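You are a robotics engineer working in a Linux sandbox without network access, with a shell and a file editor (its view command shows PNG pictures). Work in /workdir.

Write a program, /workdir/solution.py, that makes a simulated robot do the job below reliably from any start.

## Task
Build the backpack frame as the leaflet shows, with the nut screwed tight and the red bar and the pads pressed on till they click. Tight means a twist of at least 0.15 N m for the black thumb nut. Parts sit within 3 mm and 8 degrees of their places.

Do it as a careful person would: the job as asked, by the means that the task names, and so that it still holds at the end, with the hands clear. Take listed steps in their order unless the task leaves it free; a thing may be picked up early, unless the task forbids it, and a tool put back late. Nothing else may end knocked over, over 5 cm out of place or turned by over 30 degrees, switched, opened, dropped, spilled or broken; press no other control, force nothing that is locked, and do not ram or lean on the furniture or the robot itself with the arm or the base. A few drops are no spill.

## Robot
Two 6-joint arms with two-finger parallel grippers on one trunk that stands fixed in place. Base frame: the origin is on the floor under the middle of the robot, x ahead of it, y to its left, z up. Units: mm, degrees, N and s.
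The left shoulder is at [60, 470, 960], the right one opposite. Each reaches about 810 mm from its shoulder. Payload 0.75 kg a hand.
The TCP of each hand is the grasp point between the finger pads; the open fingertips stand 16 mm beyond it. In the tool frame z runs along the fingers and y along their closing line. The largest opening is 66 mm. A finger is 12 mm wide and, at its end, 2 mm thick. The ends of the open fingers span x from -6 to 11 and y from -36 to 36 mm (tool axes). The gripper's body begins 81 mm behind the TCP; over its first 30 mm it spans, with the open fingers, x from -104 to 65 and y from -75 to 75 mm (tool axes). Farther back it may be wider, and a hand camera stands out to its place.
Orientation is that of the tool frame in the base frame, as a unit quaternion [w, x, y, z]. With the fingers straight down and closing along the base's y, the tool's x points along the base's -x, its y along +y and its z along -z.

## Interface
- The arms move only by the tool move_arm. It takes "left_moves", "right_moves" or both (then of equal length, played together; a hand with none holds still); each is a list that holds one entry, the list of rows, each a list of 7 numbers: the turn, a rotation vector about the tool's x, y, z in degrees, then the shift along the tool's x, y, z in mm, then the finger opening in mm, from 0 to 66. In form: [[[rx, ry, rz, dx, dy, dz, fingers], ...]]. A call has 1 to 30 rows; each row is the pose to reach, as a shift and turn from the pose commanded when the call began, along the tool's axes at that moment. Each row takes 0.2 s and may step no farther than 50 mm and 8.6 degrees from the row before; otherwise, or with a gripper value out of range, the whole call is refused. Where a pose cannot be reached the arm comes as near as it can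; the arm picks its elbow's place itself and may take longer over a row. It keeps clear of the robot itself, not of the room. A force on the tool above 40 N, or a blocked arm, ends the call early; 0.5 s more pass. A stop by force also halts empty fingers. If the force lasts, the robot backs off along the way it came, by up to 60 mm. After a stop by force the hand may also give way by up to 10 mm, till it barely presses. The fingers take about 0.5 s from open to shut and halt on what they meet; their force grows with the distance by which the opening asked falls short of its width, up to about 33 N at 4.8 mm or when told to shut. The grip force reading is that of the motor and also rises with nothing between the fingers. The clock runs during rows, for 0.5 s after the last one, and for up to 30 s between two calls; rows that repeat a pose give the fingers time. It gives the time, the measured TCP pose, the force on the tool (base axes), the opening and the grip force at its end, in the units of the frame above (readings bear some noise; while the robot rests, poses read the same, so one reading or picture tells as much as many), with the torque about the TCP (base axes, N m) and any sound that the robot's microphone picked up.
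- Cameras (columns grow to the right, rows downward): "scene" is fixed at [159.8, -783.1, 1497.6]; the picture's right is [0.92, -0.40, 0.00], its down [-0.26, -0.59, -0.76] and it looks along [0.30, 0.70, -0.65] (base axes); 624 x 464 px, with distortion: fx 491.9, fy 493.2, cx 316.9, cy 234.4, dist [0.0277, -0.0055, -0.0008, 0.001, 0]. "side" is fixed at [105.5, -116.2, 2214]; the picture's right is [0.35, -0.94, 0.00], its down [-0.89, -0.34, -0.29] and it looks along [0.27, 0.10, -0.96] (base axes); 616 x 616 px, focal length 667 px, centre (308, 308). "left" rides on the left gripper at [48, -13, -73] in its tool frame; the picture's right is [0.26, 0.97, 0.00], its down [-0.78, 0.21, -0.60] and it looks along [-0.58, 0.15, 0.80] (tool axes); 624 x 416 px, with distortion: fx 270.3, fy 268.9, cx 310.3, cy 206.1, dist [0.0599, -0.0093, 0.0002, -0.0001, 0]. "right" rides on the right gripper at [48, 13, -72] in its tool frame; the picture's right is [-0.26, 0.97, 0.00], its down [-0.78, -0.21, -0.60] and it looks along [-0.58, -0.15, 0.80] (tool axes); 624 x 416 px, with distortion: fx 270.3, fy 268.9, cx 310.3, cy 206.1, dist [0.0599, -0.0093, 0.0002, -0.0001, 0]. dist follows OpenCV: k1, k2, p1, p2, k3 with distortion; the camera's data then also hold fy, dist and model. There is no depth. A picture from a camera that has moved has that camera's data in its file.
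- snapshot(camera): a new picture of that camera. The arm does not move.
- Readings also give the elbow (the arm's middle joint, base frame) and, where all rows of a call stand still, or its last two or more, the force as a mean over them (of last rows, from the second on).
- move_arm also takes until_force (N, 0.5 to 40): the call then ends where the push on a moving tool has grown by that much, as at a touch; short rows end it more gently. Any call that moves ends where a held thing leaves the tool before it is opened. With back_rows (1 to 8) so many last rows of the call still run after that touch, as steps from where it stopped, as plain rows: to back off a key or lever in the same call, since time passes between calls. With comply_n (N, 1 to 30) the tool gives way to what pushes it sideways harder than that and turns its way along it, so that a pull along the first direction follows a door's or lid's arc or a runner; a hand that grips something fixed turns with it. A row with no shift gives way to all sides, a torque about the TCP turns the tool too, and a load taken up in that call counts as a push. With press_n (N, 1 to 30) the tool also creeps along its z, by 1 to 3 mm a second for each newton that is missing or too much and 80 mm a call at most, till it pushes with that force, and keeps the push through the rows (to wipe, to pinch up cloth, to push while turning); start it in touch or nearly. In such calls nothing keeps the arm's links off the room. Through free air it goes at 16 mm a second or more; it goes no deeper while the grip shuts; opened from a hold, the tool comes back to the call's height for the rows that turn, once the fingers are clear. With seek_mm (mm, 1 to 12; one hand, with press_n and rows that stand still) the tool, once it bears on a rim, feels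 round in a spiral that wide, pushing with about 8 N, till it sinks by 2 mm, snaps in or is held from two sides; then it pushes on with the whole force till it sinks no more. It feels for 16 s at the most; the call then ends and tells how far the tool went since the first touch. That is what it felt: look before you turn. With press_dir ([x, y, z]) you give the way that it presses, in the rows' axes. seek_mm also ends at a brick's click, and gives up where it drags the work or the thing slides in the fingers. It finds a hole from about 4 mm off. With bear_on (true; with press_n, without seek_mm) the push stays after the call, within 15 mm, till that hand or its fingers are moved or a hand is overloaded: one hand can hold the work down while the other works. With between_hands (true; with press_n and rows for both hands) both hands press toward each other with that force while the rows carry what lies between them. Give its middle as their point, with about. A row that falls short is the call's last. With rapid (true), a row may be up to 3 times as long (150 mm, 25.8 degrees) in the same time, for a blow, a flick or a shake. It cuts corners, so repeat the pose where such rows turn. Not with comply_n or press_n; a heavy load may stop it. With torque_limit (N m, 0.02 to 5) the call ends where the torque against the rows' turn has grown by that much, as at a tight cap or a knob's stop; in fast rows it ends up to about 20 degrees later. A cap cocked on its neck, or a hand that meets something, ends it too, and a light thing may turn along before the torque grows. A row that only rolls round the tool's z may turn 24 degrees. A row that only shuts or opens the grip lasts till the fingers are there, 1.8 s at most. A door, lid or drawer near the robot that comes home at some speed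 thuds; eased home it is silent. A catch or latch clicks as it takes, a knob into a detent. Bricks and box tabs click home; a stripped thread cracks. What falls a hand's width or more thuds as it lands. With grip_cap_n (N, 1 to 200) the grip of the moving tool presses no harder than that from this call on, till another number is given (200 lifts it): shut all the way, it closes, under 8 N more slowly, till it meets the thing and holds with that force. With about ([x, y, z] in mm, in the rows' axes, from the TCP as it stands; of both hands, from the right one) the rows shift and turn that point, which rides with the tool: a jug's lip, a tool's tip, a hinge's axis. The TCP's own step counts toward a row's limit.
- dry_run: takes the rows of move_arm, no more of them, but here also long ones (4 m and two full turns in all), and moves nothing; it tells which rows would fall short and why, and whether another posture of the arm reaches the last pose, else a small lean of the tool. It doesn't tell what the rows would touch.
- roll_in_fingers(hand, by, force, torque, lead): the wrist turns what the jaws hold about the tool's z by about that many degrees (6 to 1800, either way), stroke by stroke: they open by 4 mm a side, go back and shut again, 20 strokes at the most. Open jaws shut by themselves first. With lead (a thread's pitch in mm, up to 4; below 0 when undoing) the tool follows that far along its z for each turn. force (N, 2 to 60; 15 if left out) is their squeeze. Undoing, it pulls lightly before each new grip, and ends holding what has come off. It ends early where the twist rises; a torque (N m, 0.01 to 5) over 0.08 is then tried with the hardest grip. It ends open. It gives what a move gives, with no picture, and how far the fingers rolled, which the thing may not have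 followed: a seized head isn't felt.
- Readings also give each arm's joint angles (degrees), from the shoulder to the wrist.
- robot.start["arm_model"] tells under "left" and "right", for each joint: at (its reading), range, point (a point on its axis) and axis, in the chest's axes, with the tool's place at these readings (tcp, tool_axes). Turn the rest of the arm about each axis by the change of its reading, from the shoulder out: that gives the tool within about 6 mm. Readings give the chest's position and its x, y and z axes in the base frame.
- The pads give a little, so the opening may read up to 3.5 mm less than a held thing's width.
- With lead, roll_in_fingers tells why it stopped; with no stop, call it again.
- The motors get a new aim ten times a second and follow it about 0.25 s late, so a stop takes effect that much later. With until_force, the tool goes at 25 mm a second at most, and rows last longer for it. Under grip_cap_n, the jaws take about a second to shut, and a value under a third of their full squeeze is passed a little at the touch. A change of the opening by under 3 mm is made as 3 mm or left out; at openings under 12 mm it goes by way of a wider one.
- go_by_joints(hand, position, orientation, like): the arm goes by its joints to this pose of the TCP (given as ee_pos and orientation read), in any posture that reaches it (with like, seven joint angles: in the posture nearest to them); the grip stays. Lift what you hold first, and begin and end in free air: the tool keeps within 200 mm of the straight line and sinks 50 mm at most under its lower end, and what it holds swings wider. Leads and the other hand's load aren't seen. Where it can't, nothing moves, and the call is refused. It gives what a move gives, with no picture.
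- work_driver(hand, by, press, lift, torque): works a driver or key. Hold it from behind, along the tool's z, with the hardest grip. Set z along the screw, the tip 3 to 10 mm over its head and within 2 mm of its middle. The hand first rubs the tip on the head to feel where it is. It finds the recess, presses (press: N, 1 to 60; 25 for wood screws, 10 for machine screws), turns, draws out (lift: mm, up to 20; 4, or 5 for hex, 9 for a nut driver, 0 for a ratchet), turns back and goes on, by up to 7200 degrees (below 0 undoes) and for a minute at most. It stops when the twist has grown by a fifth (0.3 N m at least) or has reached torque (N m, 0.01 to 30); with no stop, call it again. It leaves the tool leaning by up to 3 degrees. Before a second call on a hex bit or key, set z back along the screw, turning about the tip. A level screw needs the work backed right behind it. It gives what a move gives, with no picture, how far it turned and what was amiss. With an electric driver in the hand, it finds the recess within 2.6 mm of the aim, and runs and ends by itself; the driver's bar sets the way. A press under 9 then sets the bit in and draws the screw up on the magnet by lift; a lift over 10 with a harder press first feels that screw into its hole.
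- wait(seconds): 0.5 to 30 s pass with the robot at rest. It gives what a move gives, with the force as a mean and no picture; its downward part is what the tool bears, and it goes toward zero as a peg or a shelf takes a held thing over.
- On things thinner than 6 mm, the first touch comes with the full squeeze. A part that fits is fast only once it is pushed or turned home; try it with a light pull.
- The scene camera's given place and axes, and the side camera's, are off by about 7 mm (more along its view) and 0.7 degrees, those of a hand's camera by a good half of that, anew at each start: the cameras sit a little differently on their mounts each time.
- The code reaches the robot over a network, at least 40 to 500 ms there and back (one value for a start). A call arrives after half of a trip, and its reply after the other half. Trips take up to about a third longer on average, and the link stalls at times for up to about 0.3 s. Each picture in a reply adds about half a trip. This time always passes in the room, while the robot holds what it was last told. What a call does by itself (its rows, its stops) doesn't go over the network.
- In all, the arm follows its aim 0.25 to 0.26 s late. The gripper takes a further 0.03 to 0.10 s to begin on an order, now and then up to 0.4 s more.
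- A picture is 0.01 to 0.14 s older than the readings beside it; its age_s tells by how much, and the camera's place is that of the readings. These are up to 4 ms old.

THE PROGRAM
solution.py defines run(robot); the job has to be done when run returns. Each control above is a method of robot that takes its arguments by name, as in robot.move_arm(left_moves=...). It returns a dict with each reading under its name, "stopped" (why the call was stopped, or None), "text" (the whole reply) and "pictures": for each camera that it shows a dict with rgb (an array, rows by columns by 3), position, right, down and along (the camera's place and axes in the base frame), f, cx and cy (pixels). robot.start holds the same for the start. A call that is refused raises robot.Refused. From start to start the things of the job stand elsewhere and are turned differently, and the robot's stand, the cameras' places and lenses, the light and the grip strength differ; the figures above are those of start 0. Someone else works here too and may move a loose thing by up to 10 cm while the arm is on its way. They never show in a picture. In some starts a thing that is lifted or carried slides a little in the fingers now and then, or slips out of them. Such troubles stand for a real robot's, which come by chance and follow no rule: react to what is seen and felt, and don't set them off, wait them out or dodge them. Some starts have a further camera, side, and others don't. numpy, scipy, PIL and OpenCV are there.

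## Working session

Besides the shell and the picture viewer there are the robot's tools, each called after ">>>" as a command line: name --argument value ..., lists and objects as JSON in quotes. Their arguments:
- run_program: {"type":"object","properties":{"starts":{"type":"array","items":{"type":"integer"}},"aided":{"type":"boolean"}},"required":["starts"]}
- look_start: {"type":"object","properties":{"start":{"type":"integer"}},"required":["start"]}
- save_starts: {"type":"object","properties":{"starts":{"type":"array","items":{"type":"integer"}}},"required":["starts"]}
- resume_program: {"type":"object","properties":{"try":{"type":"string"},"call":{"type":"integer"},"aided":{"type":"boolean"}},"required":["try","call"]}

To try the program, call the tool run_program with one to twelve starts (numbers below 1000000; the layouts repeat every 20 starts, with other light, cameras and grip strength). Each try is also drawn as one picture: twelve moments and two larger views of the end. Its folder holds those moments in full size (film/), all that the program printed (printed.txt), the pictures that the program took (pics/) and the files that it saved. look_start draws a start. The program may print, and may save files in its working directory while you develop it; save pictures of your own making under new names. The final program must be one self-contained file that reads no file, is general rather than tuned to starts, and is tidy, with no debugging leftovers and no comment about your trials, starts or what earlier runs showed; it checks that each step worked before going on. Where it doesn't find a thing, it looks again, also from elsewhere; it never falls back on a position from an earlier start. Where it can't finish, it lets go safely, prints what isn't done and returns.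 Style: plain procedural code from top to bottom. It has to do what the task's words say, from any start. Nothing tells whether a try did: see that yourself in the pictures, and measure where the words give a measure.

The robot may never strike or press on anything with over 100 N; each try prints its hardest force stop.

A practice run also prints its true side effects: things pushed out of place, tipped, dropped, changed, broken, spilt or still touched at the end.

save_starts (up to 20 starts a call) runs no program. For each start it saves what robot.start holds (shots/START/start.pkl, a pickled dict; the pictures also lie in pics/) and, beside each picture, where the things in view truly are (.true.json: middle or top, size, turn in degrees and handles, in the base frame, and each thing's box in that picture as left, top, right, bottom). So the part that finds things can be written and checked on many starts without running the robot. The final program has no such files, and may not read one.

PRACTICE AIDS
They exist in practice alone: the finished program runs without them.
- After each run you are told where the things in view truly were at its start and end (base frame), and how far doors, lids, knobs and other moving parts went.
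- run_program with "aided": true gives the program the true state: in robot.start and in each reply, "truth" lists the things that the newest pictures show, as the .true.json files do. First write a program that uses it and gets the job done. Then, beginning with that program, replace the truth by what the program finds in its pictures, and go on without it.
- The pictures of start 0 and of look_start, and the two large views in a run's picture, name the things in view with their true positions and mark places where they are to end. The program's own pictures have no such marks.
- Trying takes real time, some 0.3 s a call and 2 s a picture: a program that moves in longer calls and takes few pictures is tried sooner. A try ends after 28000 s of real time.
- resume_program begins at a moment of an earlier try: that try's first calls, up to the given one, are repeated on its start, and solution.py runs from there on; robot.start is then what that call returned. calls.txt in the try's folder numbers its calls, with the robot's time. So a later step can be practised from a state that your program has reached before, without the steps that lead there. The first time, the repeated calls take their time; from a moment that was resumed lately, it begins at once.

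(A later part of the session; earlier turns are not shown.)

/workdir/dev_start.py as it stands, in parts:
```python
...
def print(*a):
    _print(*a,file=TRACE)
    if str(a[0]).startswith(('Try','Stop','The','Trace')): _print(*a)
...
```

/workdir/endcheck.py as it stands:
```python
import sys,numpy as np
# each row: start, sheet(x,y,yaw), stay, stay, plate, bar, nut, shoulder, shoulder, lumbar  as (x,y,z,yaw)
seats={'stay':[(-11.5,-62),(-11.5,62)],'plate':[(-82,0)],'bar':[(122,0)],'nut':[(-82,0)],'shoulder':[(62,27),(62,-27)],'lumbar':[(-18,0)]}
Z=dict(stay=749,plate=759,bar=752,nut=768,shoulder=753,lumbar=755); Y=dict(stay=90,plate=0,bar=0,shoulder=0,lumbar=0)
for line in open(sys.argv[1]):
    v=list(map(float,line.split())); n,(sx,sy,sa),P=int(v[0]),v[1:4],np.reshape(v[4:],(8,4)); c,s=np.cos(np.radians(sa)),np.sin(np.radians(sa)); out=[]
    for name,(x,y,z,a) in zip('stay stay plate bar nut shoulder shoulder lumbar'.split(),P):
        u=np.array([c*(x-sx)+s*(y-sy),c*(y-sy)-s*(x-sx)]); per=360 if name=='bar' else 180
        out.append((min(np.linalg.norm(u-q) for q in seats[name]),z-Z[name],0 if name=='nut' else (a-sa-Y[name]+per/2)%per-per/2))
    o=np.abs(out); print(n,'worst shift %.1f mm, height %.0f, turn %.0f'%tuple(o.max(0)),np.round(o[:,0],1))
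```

>>> run_program --starts '[1030,1031,1032,1033,1034,1035,1036,1037,1038,1039,1040,1041]' --aided false

```text
start 1030: the program ran to its end; ended at 890 s after 457 calls; force stops 0; side effects: none; picture: runs/071_start1030/film.png
truly, at the start (base frame, mm): frame stay middle [501.0, -360.0, 761.0], turned 103.0 degrees; frame stay middle [515.0, -419.0, 761.0], turned 103.0 degrees; teal hip plate middle [530.0, 350.0, 758.0], turned -90.0 degrees; red top bar middle [547.0, 244.0, 756.0], turned 95.0 degrees; black thumb nut middle [413.0, 286.0, 754.0], turned -168.0 degrees; shoulder pad middle [398.0, 353.0, 757.0], turned -90.0 degrees; shoulder pad middle [305.0, 343.0, 755.0], turned 174.0 degrees; lumbar pad middle [330.0, 254.0, 759.0], turned 75.0 degrees; backpack frame sheet middle [470.0, 30.0, 755.0], turned -90.0 degrees; pad board middle [470.0, 305.0, 748.0], turned -90.0 degrees
truly, at the end (base frame, mm): frame stay middle [404.0, 40.0, 749.0], turned 180.0 degrees; frame stay middle [528.0, 40.0, 749.0], turned 180.0 degrees; teal hip plate middle [466.0, 110.0, 759.0], turned -91.0 degrees; red top bar middle [466.0, -94.0, 752.0], turned -90.0 degrees; black thumb nut middle [466.0, 110.0, 768.0], turned -28.0 degrees; shoulder pad middle [439.0, -34.0, 753.0], turned 90.0 degrees; shoulder pad middle [493.0, -34.0, 753.0], turned -91.0 degrees; lumbar pad middle [466.0, 46.0, 755.0], turned 90.0 degrees; stay board middle [508.0, -391.0, 750.0], turned -77.0 degrees; pad board middle [470.0, 305.0, 748.0], turned -90.0 degrees; teal cord lock barrel middle [610.0, -695.0, 764.0], turned -90.0 degrees; backpack frame sheet middle [466.0, 28.0, 755.0], turned -90.0 degrees; red cord lock barrel middle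 [670.0, -695.0, 764.0], turned -90.0 degrees
The frame is built.

start 1031: the program ran to its end; ended at 784 s after 452 calls; force stops 0; side effects: none; picture: runs/071_start1031/film.png
truly, at the start (base frame, mm): frame stay middle [475.0, -302.0, 761.0], turned 96.0 degrees; frame stay middle [481.0, -362.0, 761.0], turned 96.0 degrees; teal hip plate middle [530.0, 400.0, 758.0], turned -90.0 degrees; red top bar middle [523.0, 265.0, 756.0], turned 92.0 degrees; black thumb nut middle [454.0, 333.0, 754.0], turned 166.0 degrees; shoulder pad middle [405.0, 391.0, 757.0], turned 94.0 degrees; shoulder pad middle [338.0, 479.0, 749.0], turned -21.0 degrees; lumbar pad middle [332.0, 302.0, 759.0], turned -63.0 degrees; pad board middle [470.0, 355.0, 748.0], turned -90.0 degrees; backpack frame sheet middle [470.0, 80.0, 755.0], turned -90.0 degrees
truly, at the end (base frame, mm): frame stay middle [404.0, 96.0, 749.0], turned 176.0 degrees; frame stay middle [527.0, 87.0, 749.0], turned 175.0 degrees; teal hip plate middle [470.0, 161.0, 759.0], turned -94.0 degrees; red top bar middle [457.0, -42.0, 752.0], turned -94.0 degrees; black thumb nut middle [471.0, 162.0, 768.0], turned -96.0 degrees; shoulder pad middle [488.0, 16.0, 753.0], turned 85.0 degrees; shoulder pad middle [434.0, 20.0, 753.0], turned -95.0 degrees; lumbar pad middle [467.0, 98.0, 755.0], turned -94.0 degrees; pad board middle [470.0, 355.0, 748.0], turned -90.0 degrees; stay board middle [478.0, -333.0, 750.0], turned -84.0 degrees; backpack frame sheet middle [465.0, 80.0, 755.0], turned -94.0 degrees; red cord lock barrel middle [670.0, -645.0, 764.0], turned -90.0 degrees; barrel block middle [670.0, -645.0, 746.0], turned -90.0 degrees
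The frame is built.

start 1032: the program ran to its end; ended at 1037 s after 498 calls; force stops 0; side effects: none; picture: runs/071_start1032/film.png
truly, at the start (base frame, mm): frame stay middle [558.0, -375.0, 761.0], turned 70.0 degrees; frame stay middle [538.0, -431.0, 761.0], turned 70.0 degrees; teal hip plate middle [530.0, 350.0, 758.0], turned -90.0 degrees; red top bar middle [535.0, 265.0, 756.0], turned -90.0 degrees; black thumb nut middle [418.0, 243.0, 754.0], turned 90.0 degrees; shoulder pad middle [404.0, 376.0, 757.0], turned -115.0 degrees; shoulder pad middle [322.0, 179.0, 749.0], turned -42.0 degrees; lumbar pad middle [310.0, 271.0, 758.0], turned 83.0 degrees; pad board middle [470.0, 305.0, 748.0], turned -90.0 degrees; backpack frame sheet middle [470.0, 30.0, 755.0], turned -90.0 degrees
truly, at the end (base frame, mm): frame stay middle [405.0, 44.0, 749.0], turned 179.0 degrees; frame stay middle [527.0, 41.0, 749.0], turned 179.0 degrees; teal hip plate middle [467.0, 113.0, 759.0], turned -92.0 degrees; red top bar middle [464.0, -91.0, 752.0], turned -91.0 degrees; black thumb nut middle [467.0, 113.0, 768.0], turned -136.0 degrees; shoulder pad middle [438.0, -31.0, 753.0], turned -91.0 degrees; shoulder pad middle [492.0, -32.0, 753.0], turned 89.0 degrees; lumbar pad middle [466.0, 49.0, 755.0], turned 89.0 degrees; pad board middle [470.0, 305.0, 748.0], turned -90.0 degrees; stay board middle [548.0, -404.0, 750.0], turned -110.0 degrees; backpack frame sheet middle [466.0, 31.0, 755.0], turned -91.0 degrees
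The frame is built.

start 1033: the program ran to its end; ended at 960 s after 518 calls; force stops 0; side effects: none; picture: runs/071_start1033/film.png
truly, at the start (base frame, mm): frame stay middle [591.0, -419.0, 761.0], turned 68.0 degrees; frame stay middle [568.0, -475.0, 761.0], turned 68.0 degrees; teal hip plate middle [580.0, 300.0, 758.0], turned -90.0 degrees; red top bar middle [584.0, 185.0, 756.0], turned -73.0 degrees; black thumb nut middle [460.0, 214.0, 754.0], turned -97.0 degrees; shoulder pad middle [448.0, 303.0, 757.0], turned -90.0 degrees; shoulder pad middle [393.0, 350.0, 756.0], turned -73.0 degrees; lumbar pad middle [376.0, 181.0, 759.0], turned -100.0 degrees; pad board middle [520.0, 255.0, 748.0], turned -90.0 degrees; backpack frame sheet middle [520.0, -20.0, 755.0], turned -90.0 degrees
truly, at the end (base frame, mm): frame stay middle [453.0, -10.0, 749.0], turned 177.0 degrees; frame stay middle [577.0, -18.0, 749.0], turned 176.0 degrees; teal hip plate middle [519.0, 57.0, 759.0], turned -94.0 degrees; red top bar middle [506.0, -147.0, 752.0], turned -94.0 degrees; black thumb nut middle [519.0, 56.0, 768.0], turned -3.0 degrees; shoulder pad middle [537.0, -89.0, 753.0], turned 86.0 degrees; shoulder pad middle [483.0, -86.0, 753.0], turned 87.0 degrees; lumbar pad middle [515.0, -8.0, 755.0], turned -94.0 degrees; stay board middle [579.0, -448.0, 750.0], turned -112.0 degrees; pad board middle [520.0, 255.0, 748.0], turned -90.0 degrees; backpack frame sheet middle [514.0, -26.0, 755.0], turned -94.0 degrees
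The frame is built.

start 1034: the program ran to its end; ended at 1138 s after 576 calls; force stops 0; side effects: none; picture: runs/071_start1034/film.png
truly, at the start (base frame, mm): frame stay middle [569.0, -334.0, 761.0], turned 75.0 degrees; frame stay middle [554.0, -392.0, 761.0], turned 75.0 degrees; teal hip plate middle [630.0, 350.0, 758.0], turned -90.0 degrees; red top bar middle [524.0, 283.0, 756.0], turned 92.0 degrees; black thumb nut middle [626.0, 211.0, 752.0], turned 82.0 degrees; shoulder pad middle [498.0, 353.0, 757.0], turned -90.0 degrees; shoulder pad middle [497.0, 432.0, 749.0], turned -15.0 degrees; lumbar pad middle [417.0, 210.0, 757.0], turned -105.0 degrees; backpack frame sheet middle [570.0, 30.0, 755.0], turned -90.0 degrees; pad board middle [570.0, 305.0, 748.0], turned -90.0 degrees
truly, at the end (base frame, mm): frame stay middle [496.0, 36.0, 749.0], turned 177.0 degrees; frame stay middle [620.0, 31.0, 749.0], turned 177.0 degrees; teal hip plate middle [562.0, 105.0, 759.0], turned -93.0 degrees; red top bar middle [552.0, -100.0, 752.0], turned -92.0 degrees; black thumb nut middle [562.0, 104.0, 768.0], turned 36.0 degrees; shoulder pad middle [582.0, -41.0, 753.0], turned 87.0 degrees; shoulder pad middle [528.0, -39.0, 753.0], turned 87.0 degrees; lumbar pad middle [559.0, 40.0, 755.0], turned -92.0 degrees; stay board middle [561.0, -364.0, 750.0], turned -105.0 degrees; pad board middle [570.0, 306.0, 748.0], turned -90.0 degrees; backpack frame sheet middle [558.0, 22.0, 755.0], turned -93.0 degrees
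Trying again: the bar is not where it was
Trying again: the nut cannot be fitted as it is held
Trying again: the nut sits badly in the fingers
The frame is built.

start 1035: the program ran to its end; ended at 1066 s after 487 calls; force stops 0; side effects: none; picture: runs/071_start1035/film.png
truly, at the start (base frame, mm): frame stay middle [551.0, -286.0, 761.0], turned 66.0 degrees; frame stay middle [526.0, -340.0, 761.0], turned 66.0 degrees; teal hip plate middle [588.0, 471.0, 758.0], turned -91.0 degrees; red top bar middle [592.0, 386.0, 756.0], turned -91.0 degrees; black thumb nut middle [507.0, 331.0, 752.0], turned -142.0 degrees; shoulder pad middle [456.0, 476.0, 757.0], turned -91.0 degrees; shoulder pad middle [377.0, 467.0, 757.0], turned 163.0 degrees; lumbar pad middle [407.0, 381.0, 759.0], turned -1.0 degrees; pad board middle [528.0, 427.0, 748.0], turned -91.0 degrees; backpack frame sheet middle [520.0, 130.0, 755.0], turned -90.0 degrees
truly, at the end (base frame, mm): frame stay middle [452.0, 146.0, 749.0], turned 176.0 degrees; frame stay middle [575.0, 138.0, 749.0], turned 176.0 degrees; teal hip plate middle [518.0, 212.0, 759.0], turned -95.0 degrees; red top bar middle [505.0, 8.0, 752.0], turned -93.0 degrees; black thumb nut middle [518.0, 212.0, 768.0], turned 55.0 degrees; shoulder pad middle [482.0, 70.0, 753.0], turned -94.0 degrees; shoulder pad middle [536.0, 66.0, 753.0], turned 86.0 degrees; lumbar pad middle [514.0, 148.0, 755.0], turned 86.0 degrees; pad board middle [528.0, 427.0, 748.0], turned -91.0 degrees; stay board middle [538.0, -314.0, 750.0], turned -114.0 degrees; backpack frame sheet middle [513.0, 130.0, 755.0], turned -94.0 degrees; barrel block middle [720.0, -595.0, 746.0], turned -90.0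 degrees
The frame is built.

start 1036: the program ran to its end; ended at 1120 s after 480 calls; force stops 0; side effects: none; picture: runs/071_start1036/film.png
truly, at the start (base frame, mm): frame stay middle [511.0, -371.0, 761.0], turned 83.0 degrees; frame stay middle [504.0, -430.0, 761.0], turned 83.0 degrees; teal hip plate middle [530.0, 350.0, 758.0], turned -90.0 degrees; red top bar middle [535.0, 265.0, 756.0], turned -90.0 degrees; black thumb nut middle [476.0, 219.0, 754.0], turned -75.0 degrees; shoulder pad middle [398.0, 353.0, 757.0], turned -90.0 degrees; shoulder pad middle [303.0, 368.0, 755.0], turned -62.0 degrees; lumbar pad middle [370.0, 244.0, 759.0], turned 17.0 degrees; pad board middle [470.0, 305.0, 748.0], turned -90.0 degrees; backpack frame sheet middle [470.0, 30.0, 755.0], turned -90.0 degrees
truly, at the end (base frame, mm): frame stay middle [402.0, 42.0, 749.0], turned 179.0 degrees; frame stay middle [525.0, 41.0, 749.0], turned 179.0 degrees; teal hip plate middle [465.0, 112.0, 759.0], turned -92.0 degrees; red top bar middle [462.0, -92.0, 752.0], turned -91.0 degrees; black thumb nut middle [464.0, 112.0, 768.0], turned 79.0 degrees; shoulder pad middle [489.0, -33.0, 753.0], turned 89.0 degrees; shoulder pad middle [435.0, -32.0, 753.0], turned 89.0 degrees; lumbar pad middle [463.0, 48.0, 755.0], turned 89.0 degrees; pad board middle [470.0, 305.0, 748.0], turned -90.0 degrees; stay board middle [508.0, -402.0, 750.0], turned -97.0 degrees; teal cord lock barrel middle [610.0, -695.0, 764.0], turned -90.0 degrees; backpack frame sheet middle [463.0, 30.0, 755.0], turned -91.0 degrees; red cord lock barrel middle [670.0, -695.0, 764.0], turned -90.0 degrees
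Trying again: the fingers came down on something
Trying again: the bar is not where it was
The frame is built.

start 1037: the program ran to its end; ended at 925 s after 476 calls; force stops 0; side effects: none; picture: runs/071_start1037/film.png
truly, at the start (base frame, mm): frame stay middle [546.0, -338.0, 761.0], turned 106.0 degrees; frame stay middle [562.0, -396.0, 761.0], turned 106.0 degrees; teal hip plate middle [585.0, 374.0, 758.0], turned -92.0 degrees; red top bar middle [587.0, 289.0, 756.0], turned -92.0 degrees; black thumb nut middle [548.0, 242.0, 754.0], turned 78.0 degrees; shoulder pad middle [454.0, 382.0, 757.0], turned -92.0 degrees; shoulder pad middle [382.0, 183.0, 749.0], turned -178.0 degrees; lumbar pad middle [373.0, 404.0, 759.0], turned -168.0 degrees; pad board middle [524.0, 331.0, 748.0], turned -92.0 degrees; backpack frame sheet middle [520.0, 30.0, 755.0], turned -90.0 degrees; stay board middle [554.0, -368.0, 750.0], turned -74.0 degrees
truly, at the end (base frame, mm): frame stay middle [452.0, 37.0, 749.0], turned 179.0 degrees; frame stay middle [576.0, 35.0, 749.0], turned 179.0 degrees; teal hip plate middle [515.0, 105.0, 759.0], turned -92.0 degrees; red top bar middle [512.0, -98.0, 752.0], turned -91.0 degrees; black thumb nut middle [515.0, 106.0, 768.0], turned -122.0 degrees; shoulder pad middle [486.0, -38.0, 753.0], turned 89.0 degrees; shoulder pad middle [540.0, -39.0, 753.0], turned -91.0 degrees; lumbar pad middle [514.0, 42.0, 755.0], turned -91.0 degrees; pad board middle [524.0, 331.0, 748.0], turned -92.0 degrees; stay board middle [554.0, -368.0, 750.0], turned -74.0 degrees; backpack frame sheet middle [514.0, 24.0, 755.0], turned -91.0 degrees; teal cord lock barrel middle [660.0, -695.0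, 764.0], turned -90.0 degrees
The frame is built.

start 1038: the program ran to its end; ended at 859 s after 491 calls; force stops 0; side effects: none; picture: runs/071_start1038/film.png
truly, at the start (base frame, mm): frame stay middle [491.0, -273.0, 761.0], turned 106.0 degrees; frame stay middle [507.0, -331.0, 761.0], turned 106.0 degrees; teal hip plate middle [580.0, 450.0, 758.0], turned -90.0 degrees; red top bar middle [585.0, 365.0, 756.0], turned -90.0 degrees; black thumb nut middle [471.0, 309.0, 752.0], turned 166.0 degrees; shoulder pad middle [448.0, 453.0, 757.0], turned -90.0 degrees; shoulder pad middle [385.0, 453.0, 757.0], turned -90.0 degrees; lumbar pad middle [382.0, 297.0, 756.0], turned 171.0 degrees; pad board middle [520.0, 405.0, 748.0], turned -90.0 degrees; backpack frame sheet middle [520.0, 130.0, 755.0], turned -90.0 degrees
truly, at the end (base frame, mm): frame stay middle [454.0, 141.0, 749.0], turned 177.0 degrees; frame stay middle [577.0, 133.0, 749.0], turned 176.0 degrees; teal hip plate middle [520.0, 208.0, 759.0], turned -94.0 degrees; red top bar middle [507.0, 4.0, 752.0], turned -93.0 degrees; black thumb nut middle [520.0, 207.0, 768.0], turned -43.0 degrees; shoulder pad middle [537.0, 62.0, 753.0], turned -94.0 degrees; shoulder pad middle [484.0, 65.0, 753.0], turned -94.0 degrees; lumbar pad middle [516.0, 144.0, 755.0], turned -94.0 degrees; pad board middle [520.0, 405.0, 748.0], turned -90.0 degrees; stay board middle [499.0, -303.0, 750.0], turned -74.0 degrees; backpack frame sheet middle [515.0, 126.0, 755.0], turned -94.0 degrees; teal cord lock barrel middle [660.0, -595.0, 764.0], turned -90.0 degrees; red cord lock barrel middle [720.0, -595.0, 764.0], turned -90.0 degrees; barrel block middle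 [720.0, -595.0, 746.0], turned -90.0 degrees
The frame is built.

start 1039: the program ran to its end; ended at 871 s after 474 calls; force stops 0; side effects: none; picture: runs/071_start1039/film.png
truly, at the start (base frame, mm): frame stay middle [546.0, -305.0, 761.0], turned 110.0 degrees; frame stay middle [567.0, -361.0, 761.0], turned 110.0 degrees; teal hip plate middle [580.0, 400.0, 758.0], turned -90.0 degrees; red top bar middle [585.0, 315.0, 756.0], turned -90.0 degrees; black thumb nut middle [468.0, 293.0, 754.0], turned 90.0 degrees; shoulder pad middle [448.0, 403.0, 757.0], turned -90.0 degrees; shoulder pad middle [394.0, 484.0, 749.0], turned 12.0 degrees; lumbar pad middle [400.0, 308.0, 759.0], turned 0.0 degrees; pad board middle [520.0, 355.0, 748.0], turned -90.0 degrees; backpack frame sheet middle [520.0, 80.0, 755.0], turned -90.0 degrees
truly, at the end (base frame, mm): frame stay middle [451.0, 88.0, 749.0], turned 178.0 degrees; frame stay middle [574.0, 84.0, 749.0], turned 178.0 degrees; teal hip plate middle [516.0, 156.0, 759.0], turned -92.0 degrees; red top bar middle [508.0, -48.0, 752.0], turned -92.0 degrees; black thumb nut middle [515.0, 156.0, 768.0], turned -129.0 degrees; shoulder pad middle [537.0, 11.0, 753.0], turned 88.0 degrees; shoulder pad middle [483.0, 13.0, 753.0], turned 88.0 degrees; lumbar pad middle [513.0, 92.0, 755.0], turned 88.0 degrees; pad board middle [520.0, 355.0, 748.0], turned -90.0 degrees; stay board middle [556.0, -334.0, 750.0], turned -70.0 degrees; backpack frame sheet middle [512.0, 74.0, 755.0], turned -92.0 degrees; teal cord lock barrel middle [660.0, -645.0, 764.0], turned -90.0 degrees
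The frame is built.

start 1040: the program ran to its end; ended at 1014 s after 546 calls; force stops 0; side effects: none; picture: runs/071_start1040/film.png
truly, at the start (base frame, mm): frame stay middle [585.0, -385.0, 761.0], turned 66.0 degrees; frame stay middle [560.0, -440.0, 761.0], turned 66.0 degrees; teal hip plate middle [591.0, 372.0, 758.0], turned -94.0 degrees; red top bar middle [591.0, 287.0, 756.0], turned -94.0 degrees; black thumb nut middle [480.0, 293.0, 754.0], turned 68.0 degrees; shoulder pad middle [460.0, 384.0, 757.0], turned -94.0 degrees; shoulder pad middle [374.0, 395.0, 756.0], turned 106.0 degrees; lumbar pad middle [387.0, 297.0, 759.0], turned -14.0 degrees; pad board middle [528.0, 331.0, 748.0], turned -94.0 degrees; backpack frame sheet middle [520.0, 30.0, 755.0], turned -90.0 degrees
truly, at the end (base frame, mm): frame stay middle [448.0, 37.0, 749.0], turned 178.0 degrees; frame stay middle [572.0, 32.0, 749.0], turned 177.0 degrees; teal hip plate middle [513.0, 105.0, 759.0], turned -93.0 degrees; red top bar middle [505.0, -99.0, 752.0], turned -92.0 degrees; black thumb nut middle [513.0, 105.0, 768.0], turned -145.0 degrees; shoulder pad middle [535.0, -40.0, 753.0], turned 88.0 degrees; shoulder pad middle [481.0, -38.0, 753.0], turned -92.0 degrees; lumbar pad middle [511.0, 41.0, 755.0], turned 88.0 degrees; pad board middle [529.0, 331.0, 748.0], turned -94.0 degrees; stay board middle [572.0, -414.0, 750.0], turned -114.0 degrees; backpack frame sheet middle [510.0, 23.0, 755.0], turned -92.0 degrees; teal cord lock barrel middle [660.0, -695.0, 764.0], turned -90.0 degrees
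The frame is built.

start 1041: the program ran to its end; ended at 855 s after 491 calls; force stops 0; side effects: none; picture: runs/071_start1041/film.png
truly, at the start (base frame, mm): frame stay middle [492.0, -385.0, 761.0], turned 98.0 degrees; frame stay middle [500.0, -445.0, 761.0], turned 98.0 degrees; teal hip plate middle [580.0, 350.0, 758.0], turned -90.0 degrees; red top bar middle [585.0, 265.0, 756.0], turned -90.0 degrees; black thumb nut middle [387.0, 148.0, 746.0], turned -114.0 degrees; shoulder pad middle [448.0, 353.0, 757.0], turned -90.0 degrees; shoulder pad middle [382.0, 424.0, 749.0], turned -1.0 degrees; lumbar pad middle [363.0, 218.0, 758.0], turned 67.0 degrees; pad board middle [520.0, 305.0, 748.0], turned -90.0 degrees; backpack frame sheet middle [520.0, 30.0, 755.0], turned -90.0 degrees
truly, at the end (base frame, mm): frame stay middle [451.0, 39.0, 749.0], turned 180.0 degrees; frame stay middle [575.0, 38.0, 749.0], turned 179.0 degrees; teal hip plate middle [513.0, 109.0, 759.0], turned -91.0 degrees; red top bar middle [512.0, -95.0, 752.0], turned -90.0 degrees; black thumb nut middle [513.0, 109.0, 768.0], turned 32.0 degrees; shoulder pad middle [540.0, -35.0, 753.0], turned 90.0 degrees; shoulder pad middle [486.0, -35.0, 753.0], turned 90.0 degrees; lumbar pad middle [513.0, 45.0, 755.0], turned 90.0 degrees; stay board middle [496.0, -416.0, 750.0], turned -82.0 degrees; pad board middle [520.0, 305.0, 748.0], turned -90.0 degrees; backpack frame sheet middle [513.0, 27.0, 755.0], turned -90.0 degrees; teal cord lock barrel middle [660.0, -695.0, 764.0], turned -90.0 degrees
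The frame is built.
```

```bash
cd /workdir && cat > e071.txt <<'E'
1030 466 28 -90 404 40 749 180 528 40 749 180 466 110 759 -91 466 -94 752 -90 466 110 768 0 439 -34 753 90 493 -34 753 -91 466 46 755 90
1031 465 80 -94 404 96 749 176 527 87 749 175 470 161 759 -94 457 -42 752 -94 471 162 768 0 488 16 753 85 434 20 753 -95 467 98 755 -94
1032 466 31 -91 405 44 749 179 527 41 749 179 467 113 759 -92 464 -91 752 -91 467 113 768 0 438 -31 753 -91 492 -32 753 89 466 49 755 89
1033 514 -26 -94 453 -10 749 177 577 -18 749 176 519 57 759 -94 506 -147 752 -94 519 56 768 0 537 -89 753 86 483 -86 753 87 515 -8 755 -94
1034 558 22 -93 496 36 749 177 620 31 749 177 562 105 759 -93 552 -100 752 -92 562 104 768 0 582 -41 753 87 528 -39 753 87 559 40 755 -92
1035 513 130 -94 452 146 749 176 575 138 749 176 518 212 759 -95 505 8 752 -93 518 212 768 0 482 70 753 -94 536 66 753 86 514 148 755 86
1036 463 30 -91 402 42 749 179 525 41 749 179 465 112 759 -92 462 -92 752 -91 464 112 768 0 489 -33 753 89 435 -32 753 89 463 48 755 89
1037 514 24 -91 452 37 749 179 576 35 749 179 515 105 759 -92 512 -98 752 -91 515 106 768 0 486 -38 753 89 540 -39 753 -91 514 42 755 -91
1038 515 126 -94 454 141 749 177 577 133 749 176 520 208 759 -94 507 4 752 -93 520 207 768 0 537 62 753 -94 484 65 753 -94 516 144 755 -94
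1039 512 74 -92 451 88 749 178 574 84 749 178 516 156 759 -92 508 -48 752 -92 515 156 768 0 537 11 753 88 483 13 753 88 513 92 755 88
1040 510 23 -92 448 37 749 178 572 32 749 177 513 105 759 -93 505 -99 752 -92 513 105 768 0 535 -40 753 88 481 -38 753 -92 511 41 755 88
1041 513 27 -90 451 39 749 180 575 38 749 179 513 109 759 -91 512 -95 752 -90 513 109 768 0 540 -35 753 90 486 -35 753 90 513 45 755 90
E
python endcheck.py e071.txt; cmp solution.py final_071.py && echo "solution.py is the tried file"; python - <<'E'
import cv2,glob,numpy as np
ims=[]
for r in sorted(glob.glob('/workdir/runs/071_*')):
    f=sorted(glob.glob(r+'/pics/*_left.png'),key=lambda s:int(s.split('/')[-1].split('_')[0]))[-1]
    im=cv2.resize(cv2.imread(f),(468,312)); cv2.putText(im,r[-4:],(5,22),0,0.7,(0,255,255),2); ims.append(im)
cv2.imwrite('/workdir/v_end071.png',np.vstack([np.hstack(ims[i:i+3]) for i in range(0,12,3)]))
E
grep -n "#\|\"\"\"" solution.py | grep -i "start [0-9]\|trial\|debug\|earlier\|batch\|truth\|todo"; grep -n "print(" solution.py; grep -n "^import\|^from" solution.py
```

```text
1030 worst shift 0.5 mm, height 0, turn 1 [0.5 0.5 0.  0.  0.  0.  0.  0. ]
1031 worst shift 1.1 mm, height 0, turn 1 [0.2 0.7 1.1 0.6 0.3 0.5 0.3 0.7]
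1032 worst shift 1.3 mm, height 0, turn 1 [0.9 1.3 0.4 0.1 0.4 0.5 0.5 0.3]
1033 worst shift 1.4 mm, height 0, turn 1 [0.2 0.9 1.4 0.9 0.7 0.8 0.3 0.3]
1034 worst shift 1.1 mm, height 0, turn 1 [1.  0.9 1.1 0.4 0.3 0.4 0.5 0.1]
1035 worst shift 1.1 mm, height 0, turn 1 [0.2 1.1 0.7 0.6 0.7 0.3 0.5 0.3]
1036 worst shift 1.1 mm, height 0, turn 1 [1.  0.6 0.6 1.1 0.4 0.5 0.5 0.3]
1037 worst shift 1.1 mm, height 0, turn 1 [0.5 0.6 1.1 0.1 0.4 0.5 0.5 0.3]
1038 worst shift 1.1 mm, height 0, turn 1 [0.8 0.7 0.7 0.6 1.1 0.7 1.1 0.3]
1039 worst shift 1.1 mm, height 0, turn 0 [0.7 0.8 1.1 0.3 0.1 0.2 0.1 0.4]
1040 worst shift 0.7 mm, height 0, turn 1 [0.6 0.5 0.1 0.7 0.1 0.2 0.1 0.4]
1041 worst shift 1.0 mm, height 0, turn 1 [0.5 0.5 0.  1.  0.  0.  0.  0. ]
solution.py is the tried file
696:def footprint(kind, T, grow=0.0):
719:    sheet = painted([] if kind["shape"] is SHEET["shape"] else [footprint(SHEET, sheet_pose())])
741:        best[painted([footprint(kind, places[-1], min(8, 0.3 * b))])] = -1
767:    movable = painted([footprint(SHEET, sheet_pose(), 12)] + [footprint(part, part["pose"], 14) for part in WORLD["parts"]])
952:    outlines = [footprint(part, place_of(part), 2) for part in WORLD["parts"] if part["colour"] == colour]
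953:    covered = painted([footprint(part, place_of(part))
1161:    corners = footprint(kind, np.eye(4))
1238:    return room_in(WORLD["fixed"] | painted([footprint(part, part["pose"]) for part in parts]))
1456:    taken = [footprint(SHEET, sheet_pose()), *kept_free] + [footprint(other, other["pose"]) for other in loose_parts()]
1511:    swept = list(spots(places, *footprint(SHEET, np.eye(4), 12).T))
1515:    part = min(parts, key=lambda part: np.percentile(room[painted([footprint(part, part["pose"])])], 10))
1988:            print(f"Trying again: {mishap}")
2009:        print("The frame is built.")
2011:        print(f"Stopped, as {trouble}. Not done: {', '.join(name for name, _ in JOBS[done:]) or 'putting the sheet back'}.")
2015:        print(f"The hands could not be cleared, as {trouble}.")
7:import cv2
8:import numpy as np
9:from scipy.sparse import coo_matrix, csgraph
10:from scipy.spatial import ConvexHull
11:from scipy.spatial.transform import Rotation
```

View /workdir/v_end071.png

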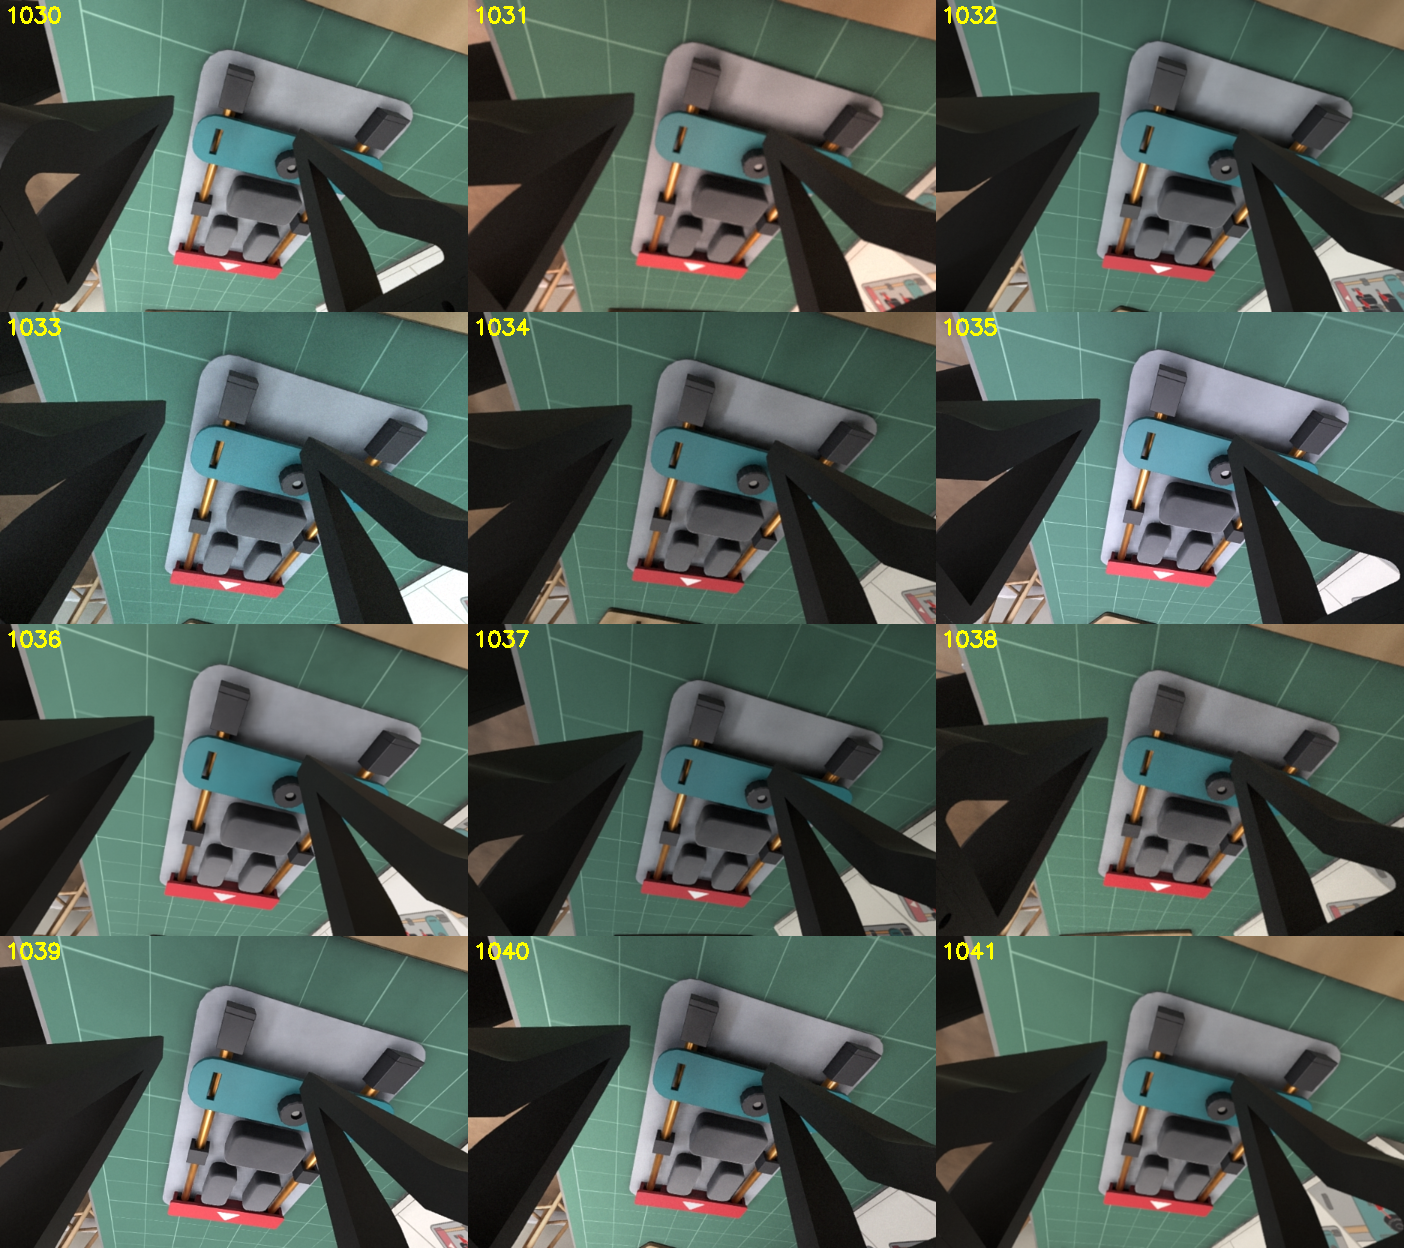

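View /workdir/runs/071_start1036/film.png

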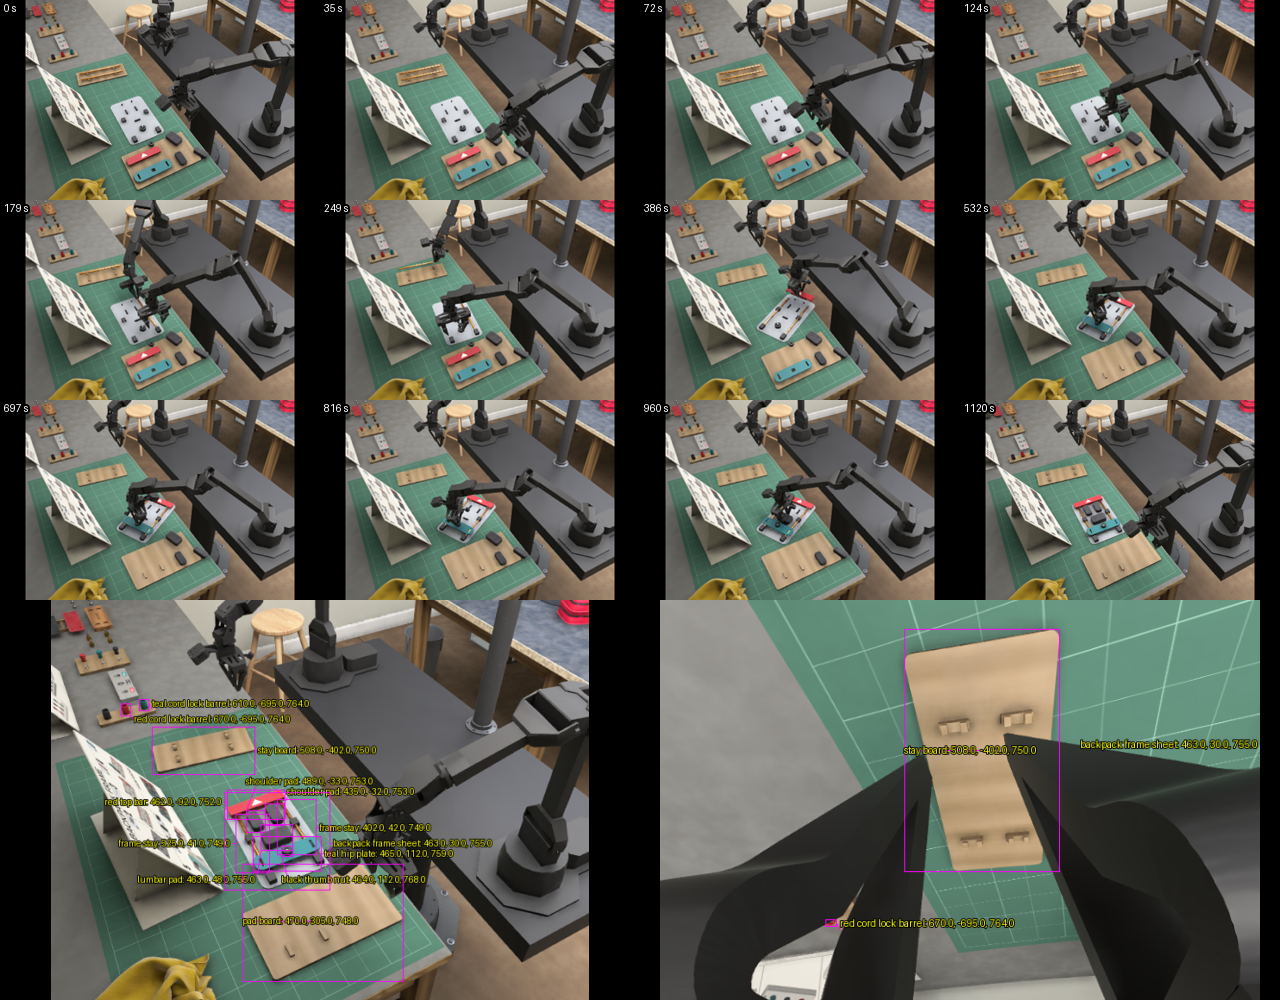

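```bash
cd /workdir && python - <<'E'
import cv2,glob,numpy as np
def sheet(run,lo,hi,out,n=20):
    fs=sorted([f for f in glob.glob(f'runs/{run}/pics/*.png') if lo<=int(f.split('/')[-1].split('_')[0])<=hi],key=lambda s:int(s.split('/')[-1].split('_')[0]))[:n]
    ims=[]
    for f in fs:
        im=cv2.resize(cv2.imread(f),(348,232)); cv2.putText(im,f.split('/')[-1][:-4],(5,18),0,0.55,(0,255,255),2); ims.append(im)
    while len(ims)%4: ims.append(ims[0]*0)
    cv2.imwrite(out,np.vstack([np.hstack(ims[i:i+4]) for i in range(0,len(ims),4)]))
for r in ('071_start1036','071_start1034'):
    print(r,' '.join(f.split('/')[-1][:-4].replace('_left','L').replace('_right','R') for f in sorted(glob.glob(f'runs/{r}/pics/*.png'))))
sheet('071_start1036',20,110,'v_1036.png',24); sheet('071_start1034',235,345,'v_1034.png',24)
E
```

```text
071_start1036 000L 000R 000_scene 000_side 006R 009R 011R 015R 018R 022L 025L 028L 031L 034L 038L 041L 043L 046L 050R 053R 055R 058R 065R 068R 080R 083R 084L 088L 090L 093L 095L 100R 106L 115L 120R 122R 134R 138R 139L 142L 145L 147L 149L 154R 159L 168L 172L 174L 181L 184L 186L 190L 196L 199L 203L 213L 220L 223L 226L 232L 239L 242L 248L 250L 254L 262L 271L 285L 299L 316L 331L 344L 358L 387L 406L 426L 431L 433L 440R 447R 449R 455L 460L 462L 465L 475L 480L 482L 485L 504L 510L 513L 517L 527L 536L
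071_start1034 000L 000R 000_scene 000_side 006R 009R 011R 014R 016R 020L 023L 025L 028L 030L 035L 037L 040L 042L 046R 049R 051R 054R 060L 071L 076R 078R 090R 095R 096L 102L 104L 106L 109L 113R 119L 128L 133R 135R 146R 149R 150L 154L 157L 159L 161L 165R 171L 182L 185L 190L 192L 196L 204L 207L 212L 223L 232L 235L 240L 244L 247L 251L 262L 265L 270L 277L 286L 295L 297L 307L 318L 320L 324L 329L 338L 352L 365L 379L 396L 411L 425L 451L 466L 480L 488L 490L 497R 501R 503R 505R 511L 513L 521L 524L 530L 540L 549L 553L 560L 562L 566L 579L 585L 587L 591L 607L 616L 619L 630L
```

View /workdir/v_1036.png

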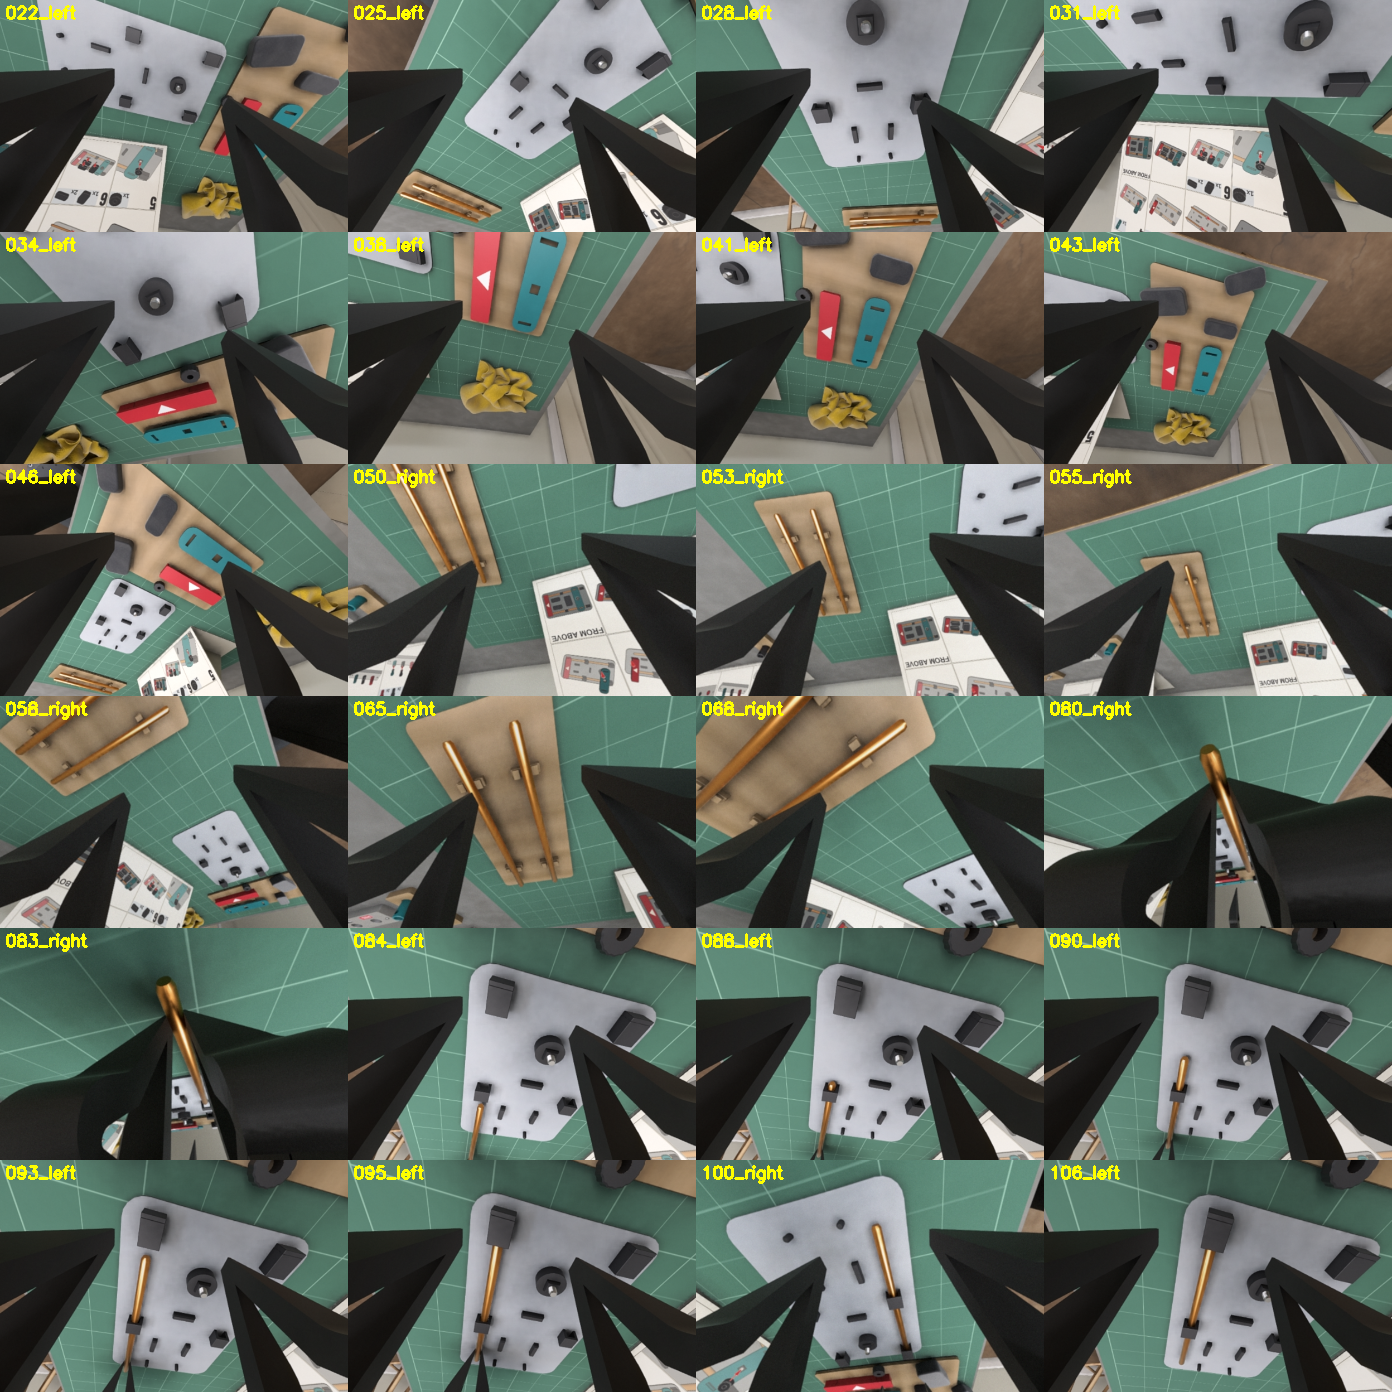

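View /workdir/v_1034.png

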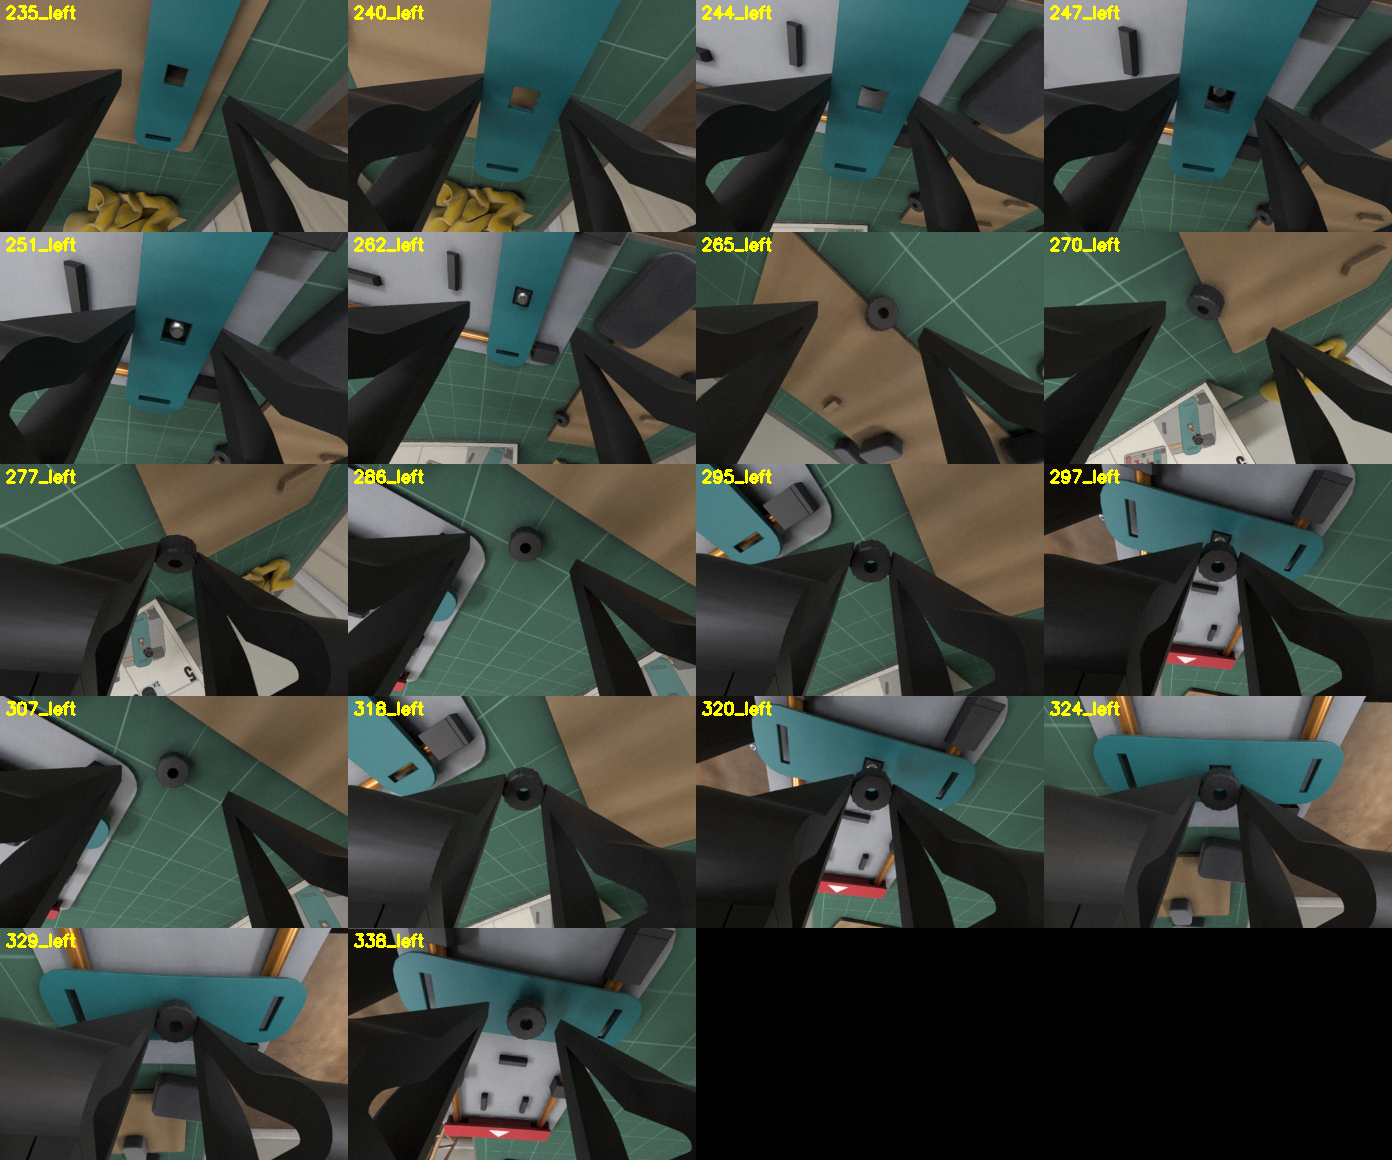

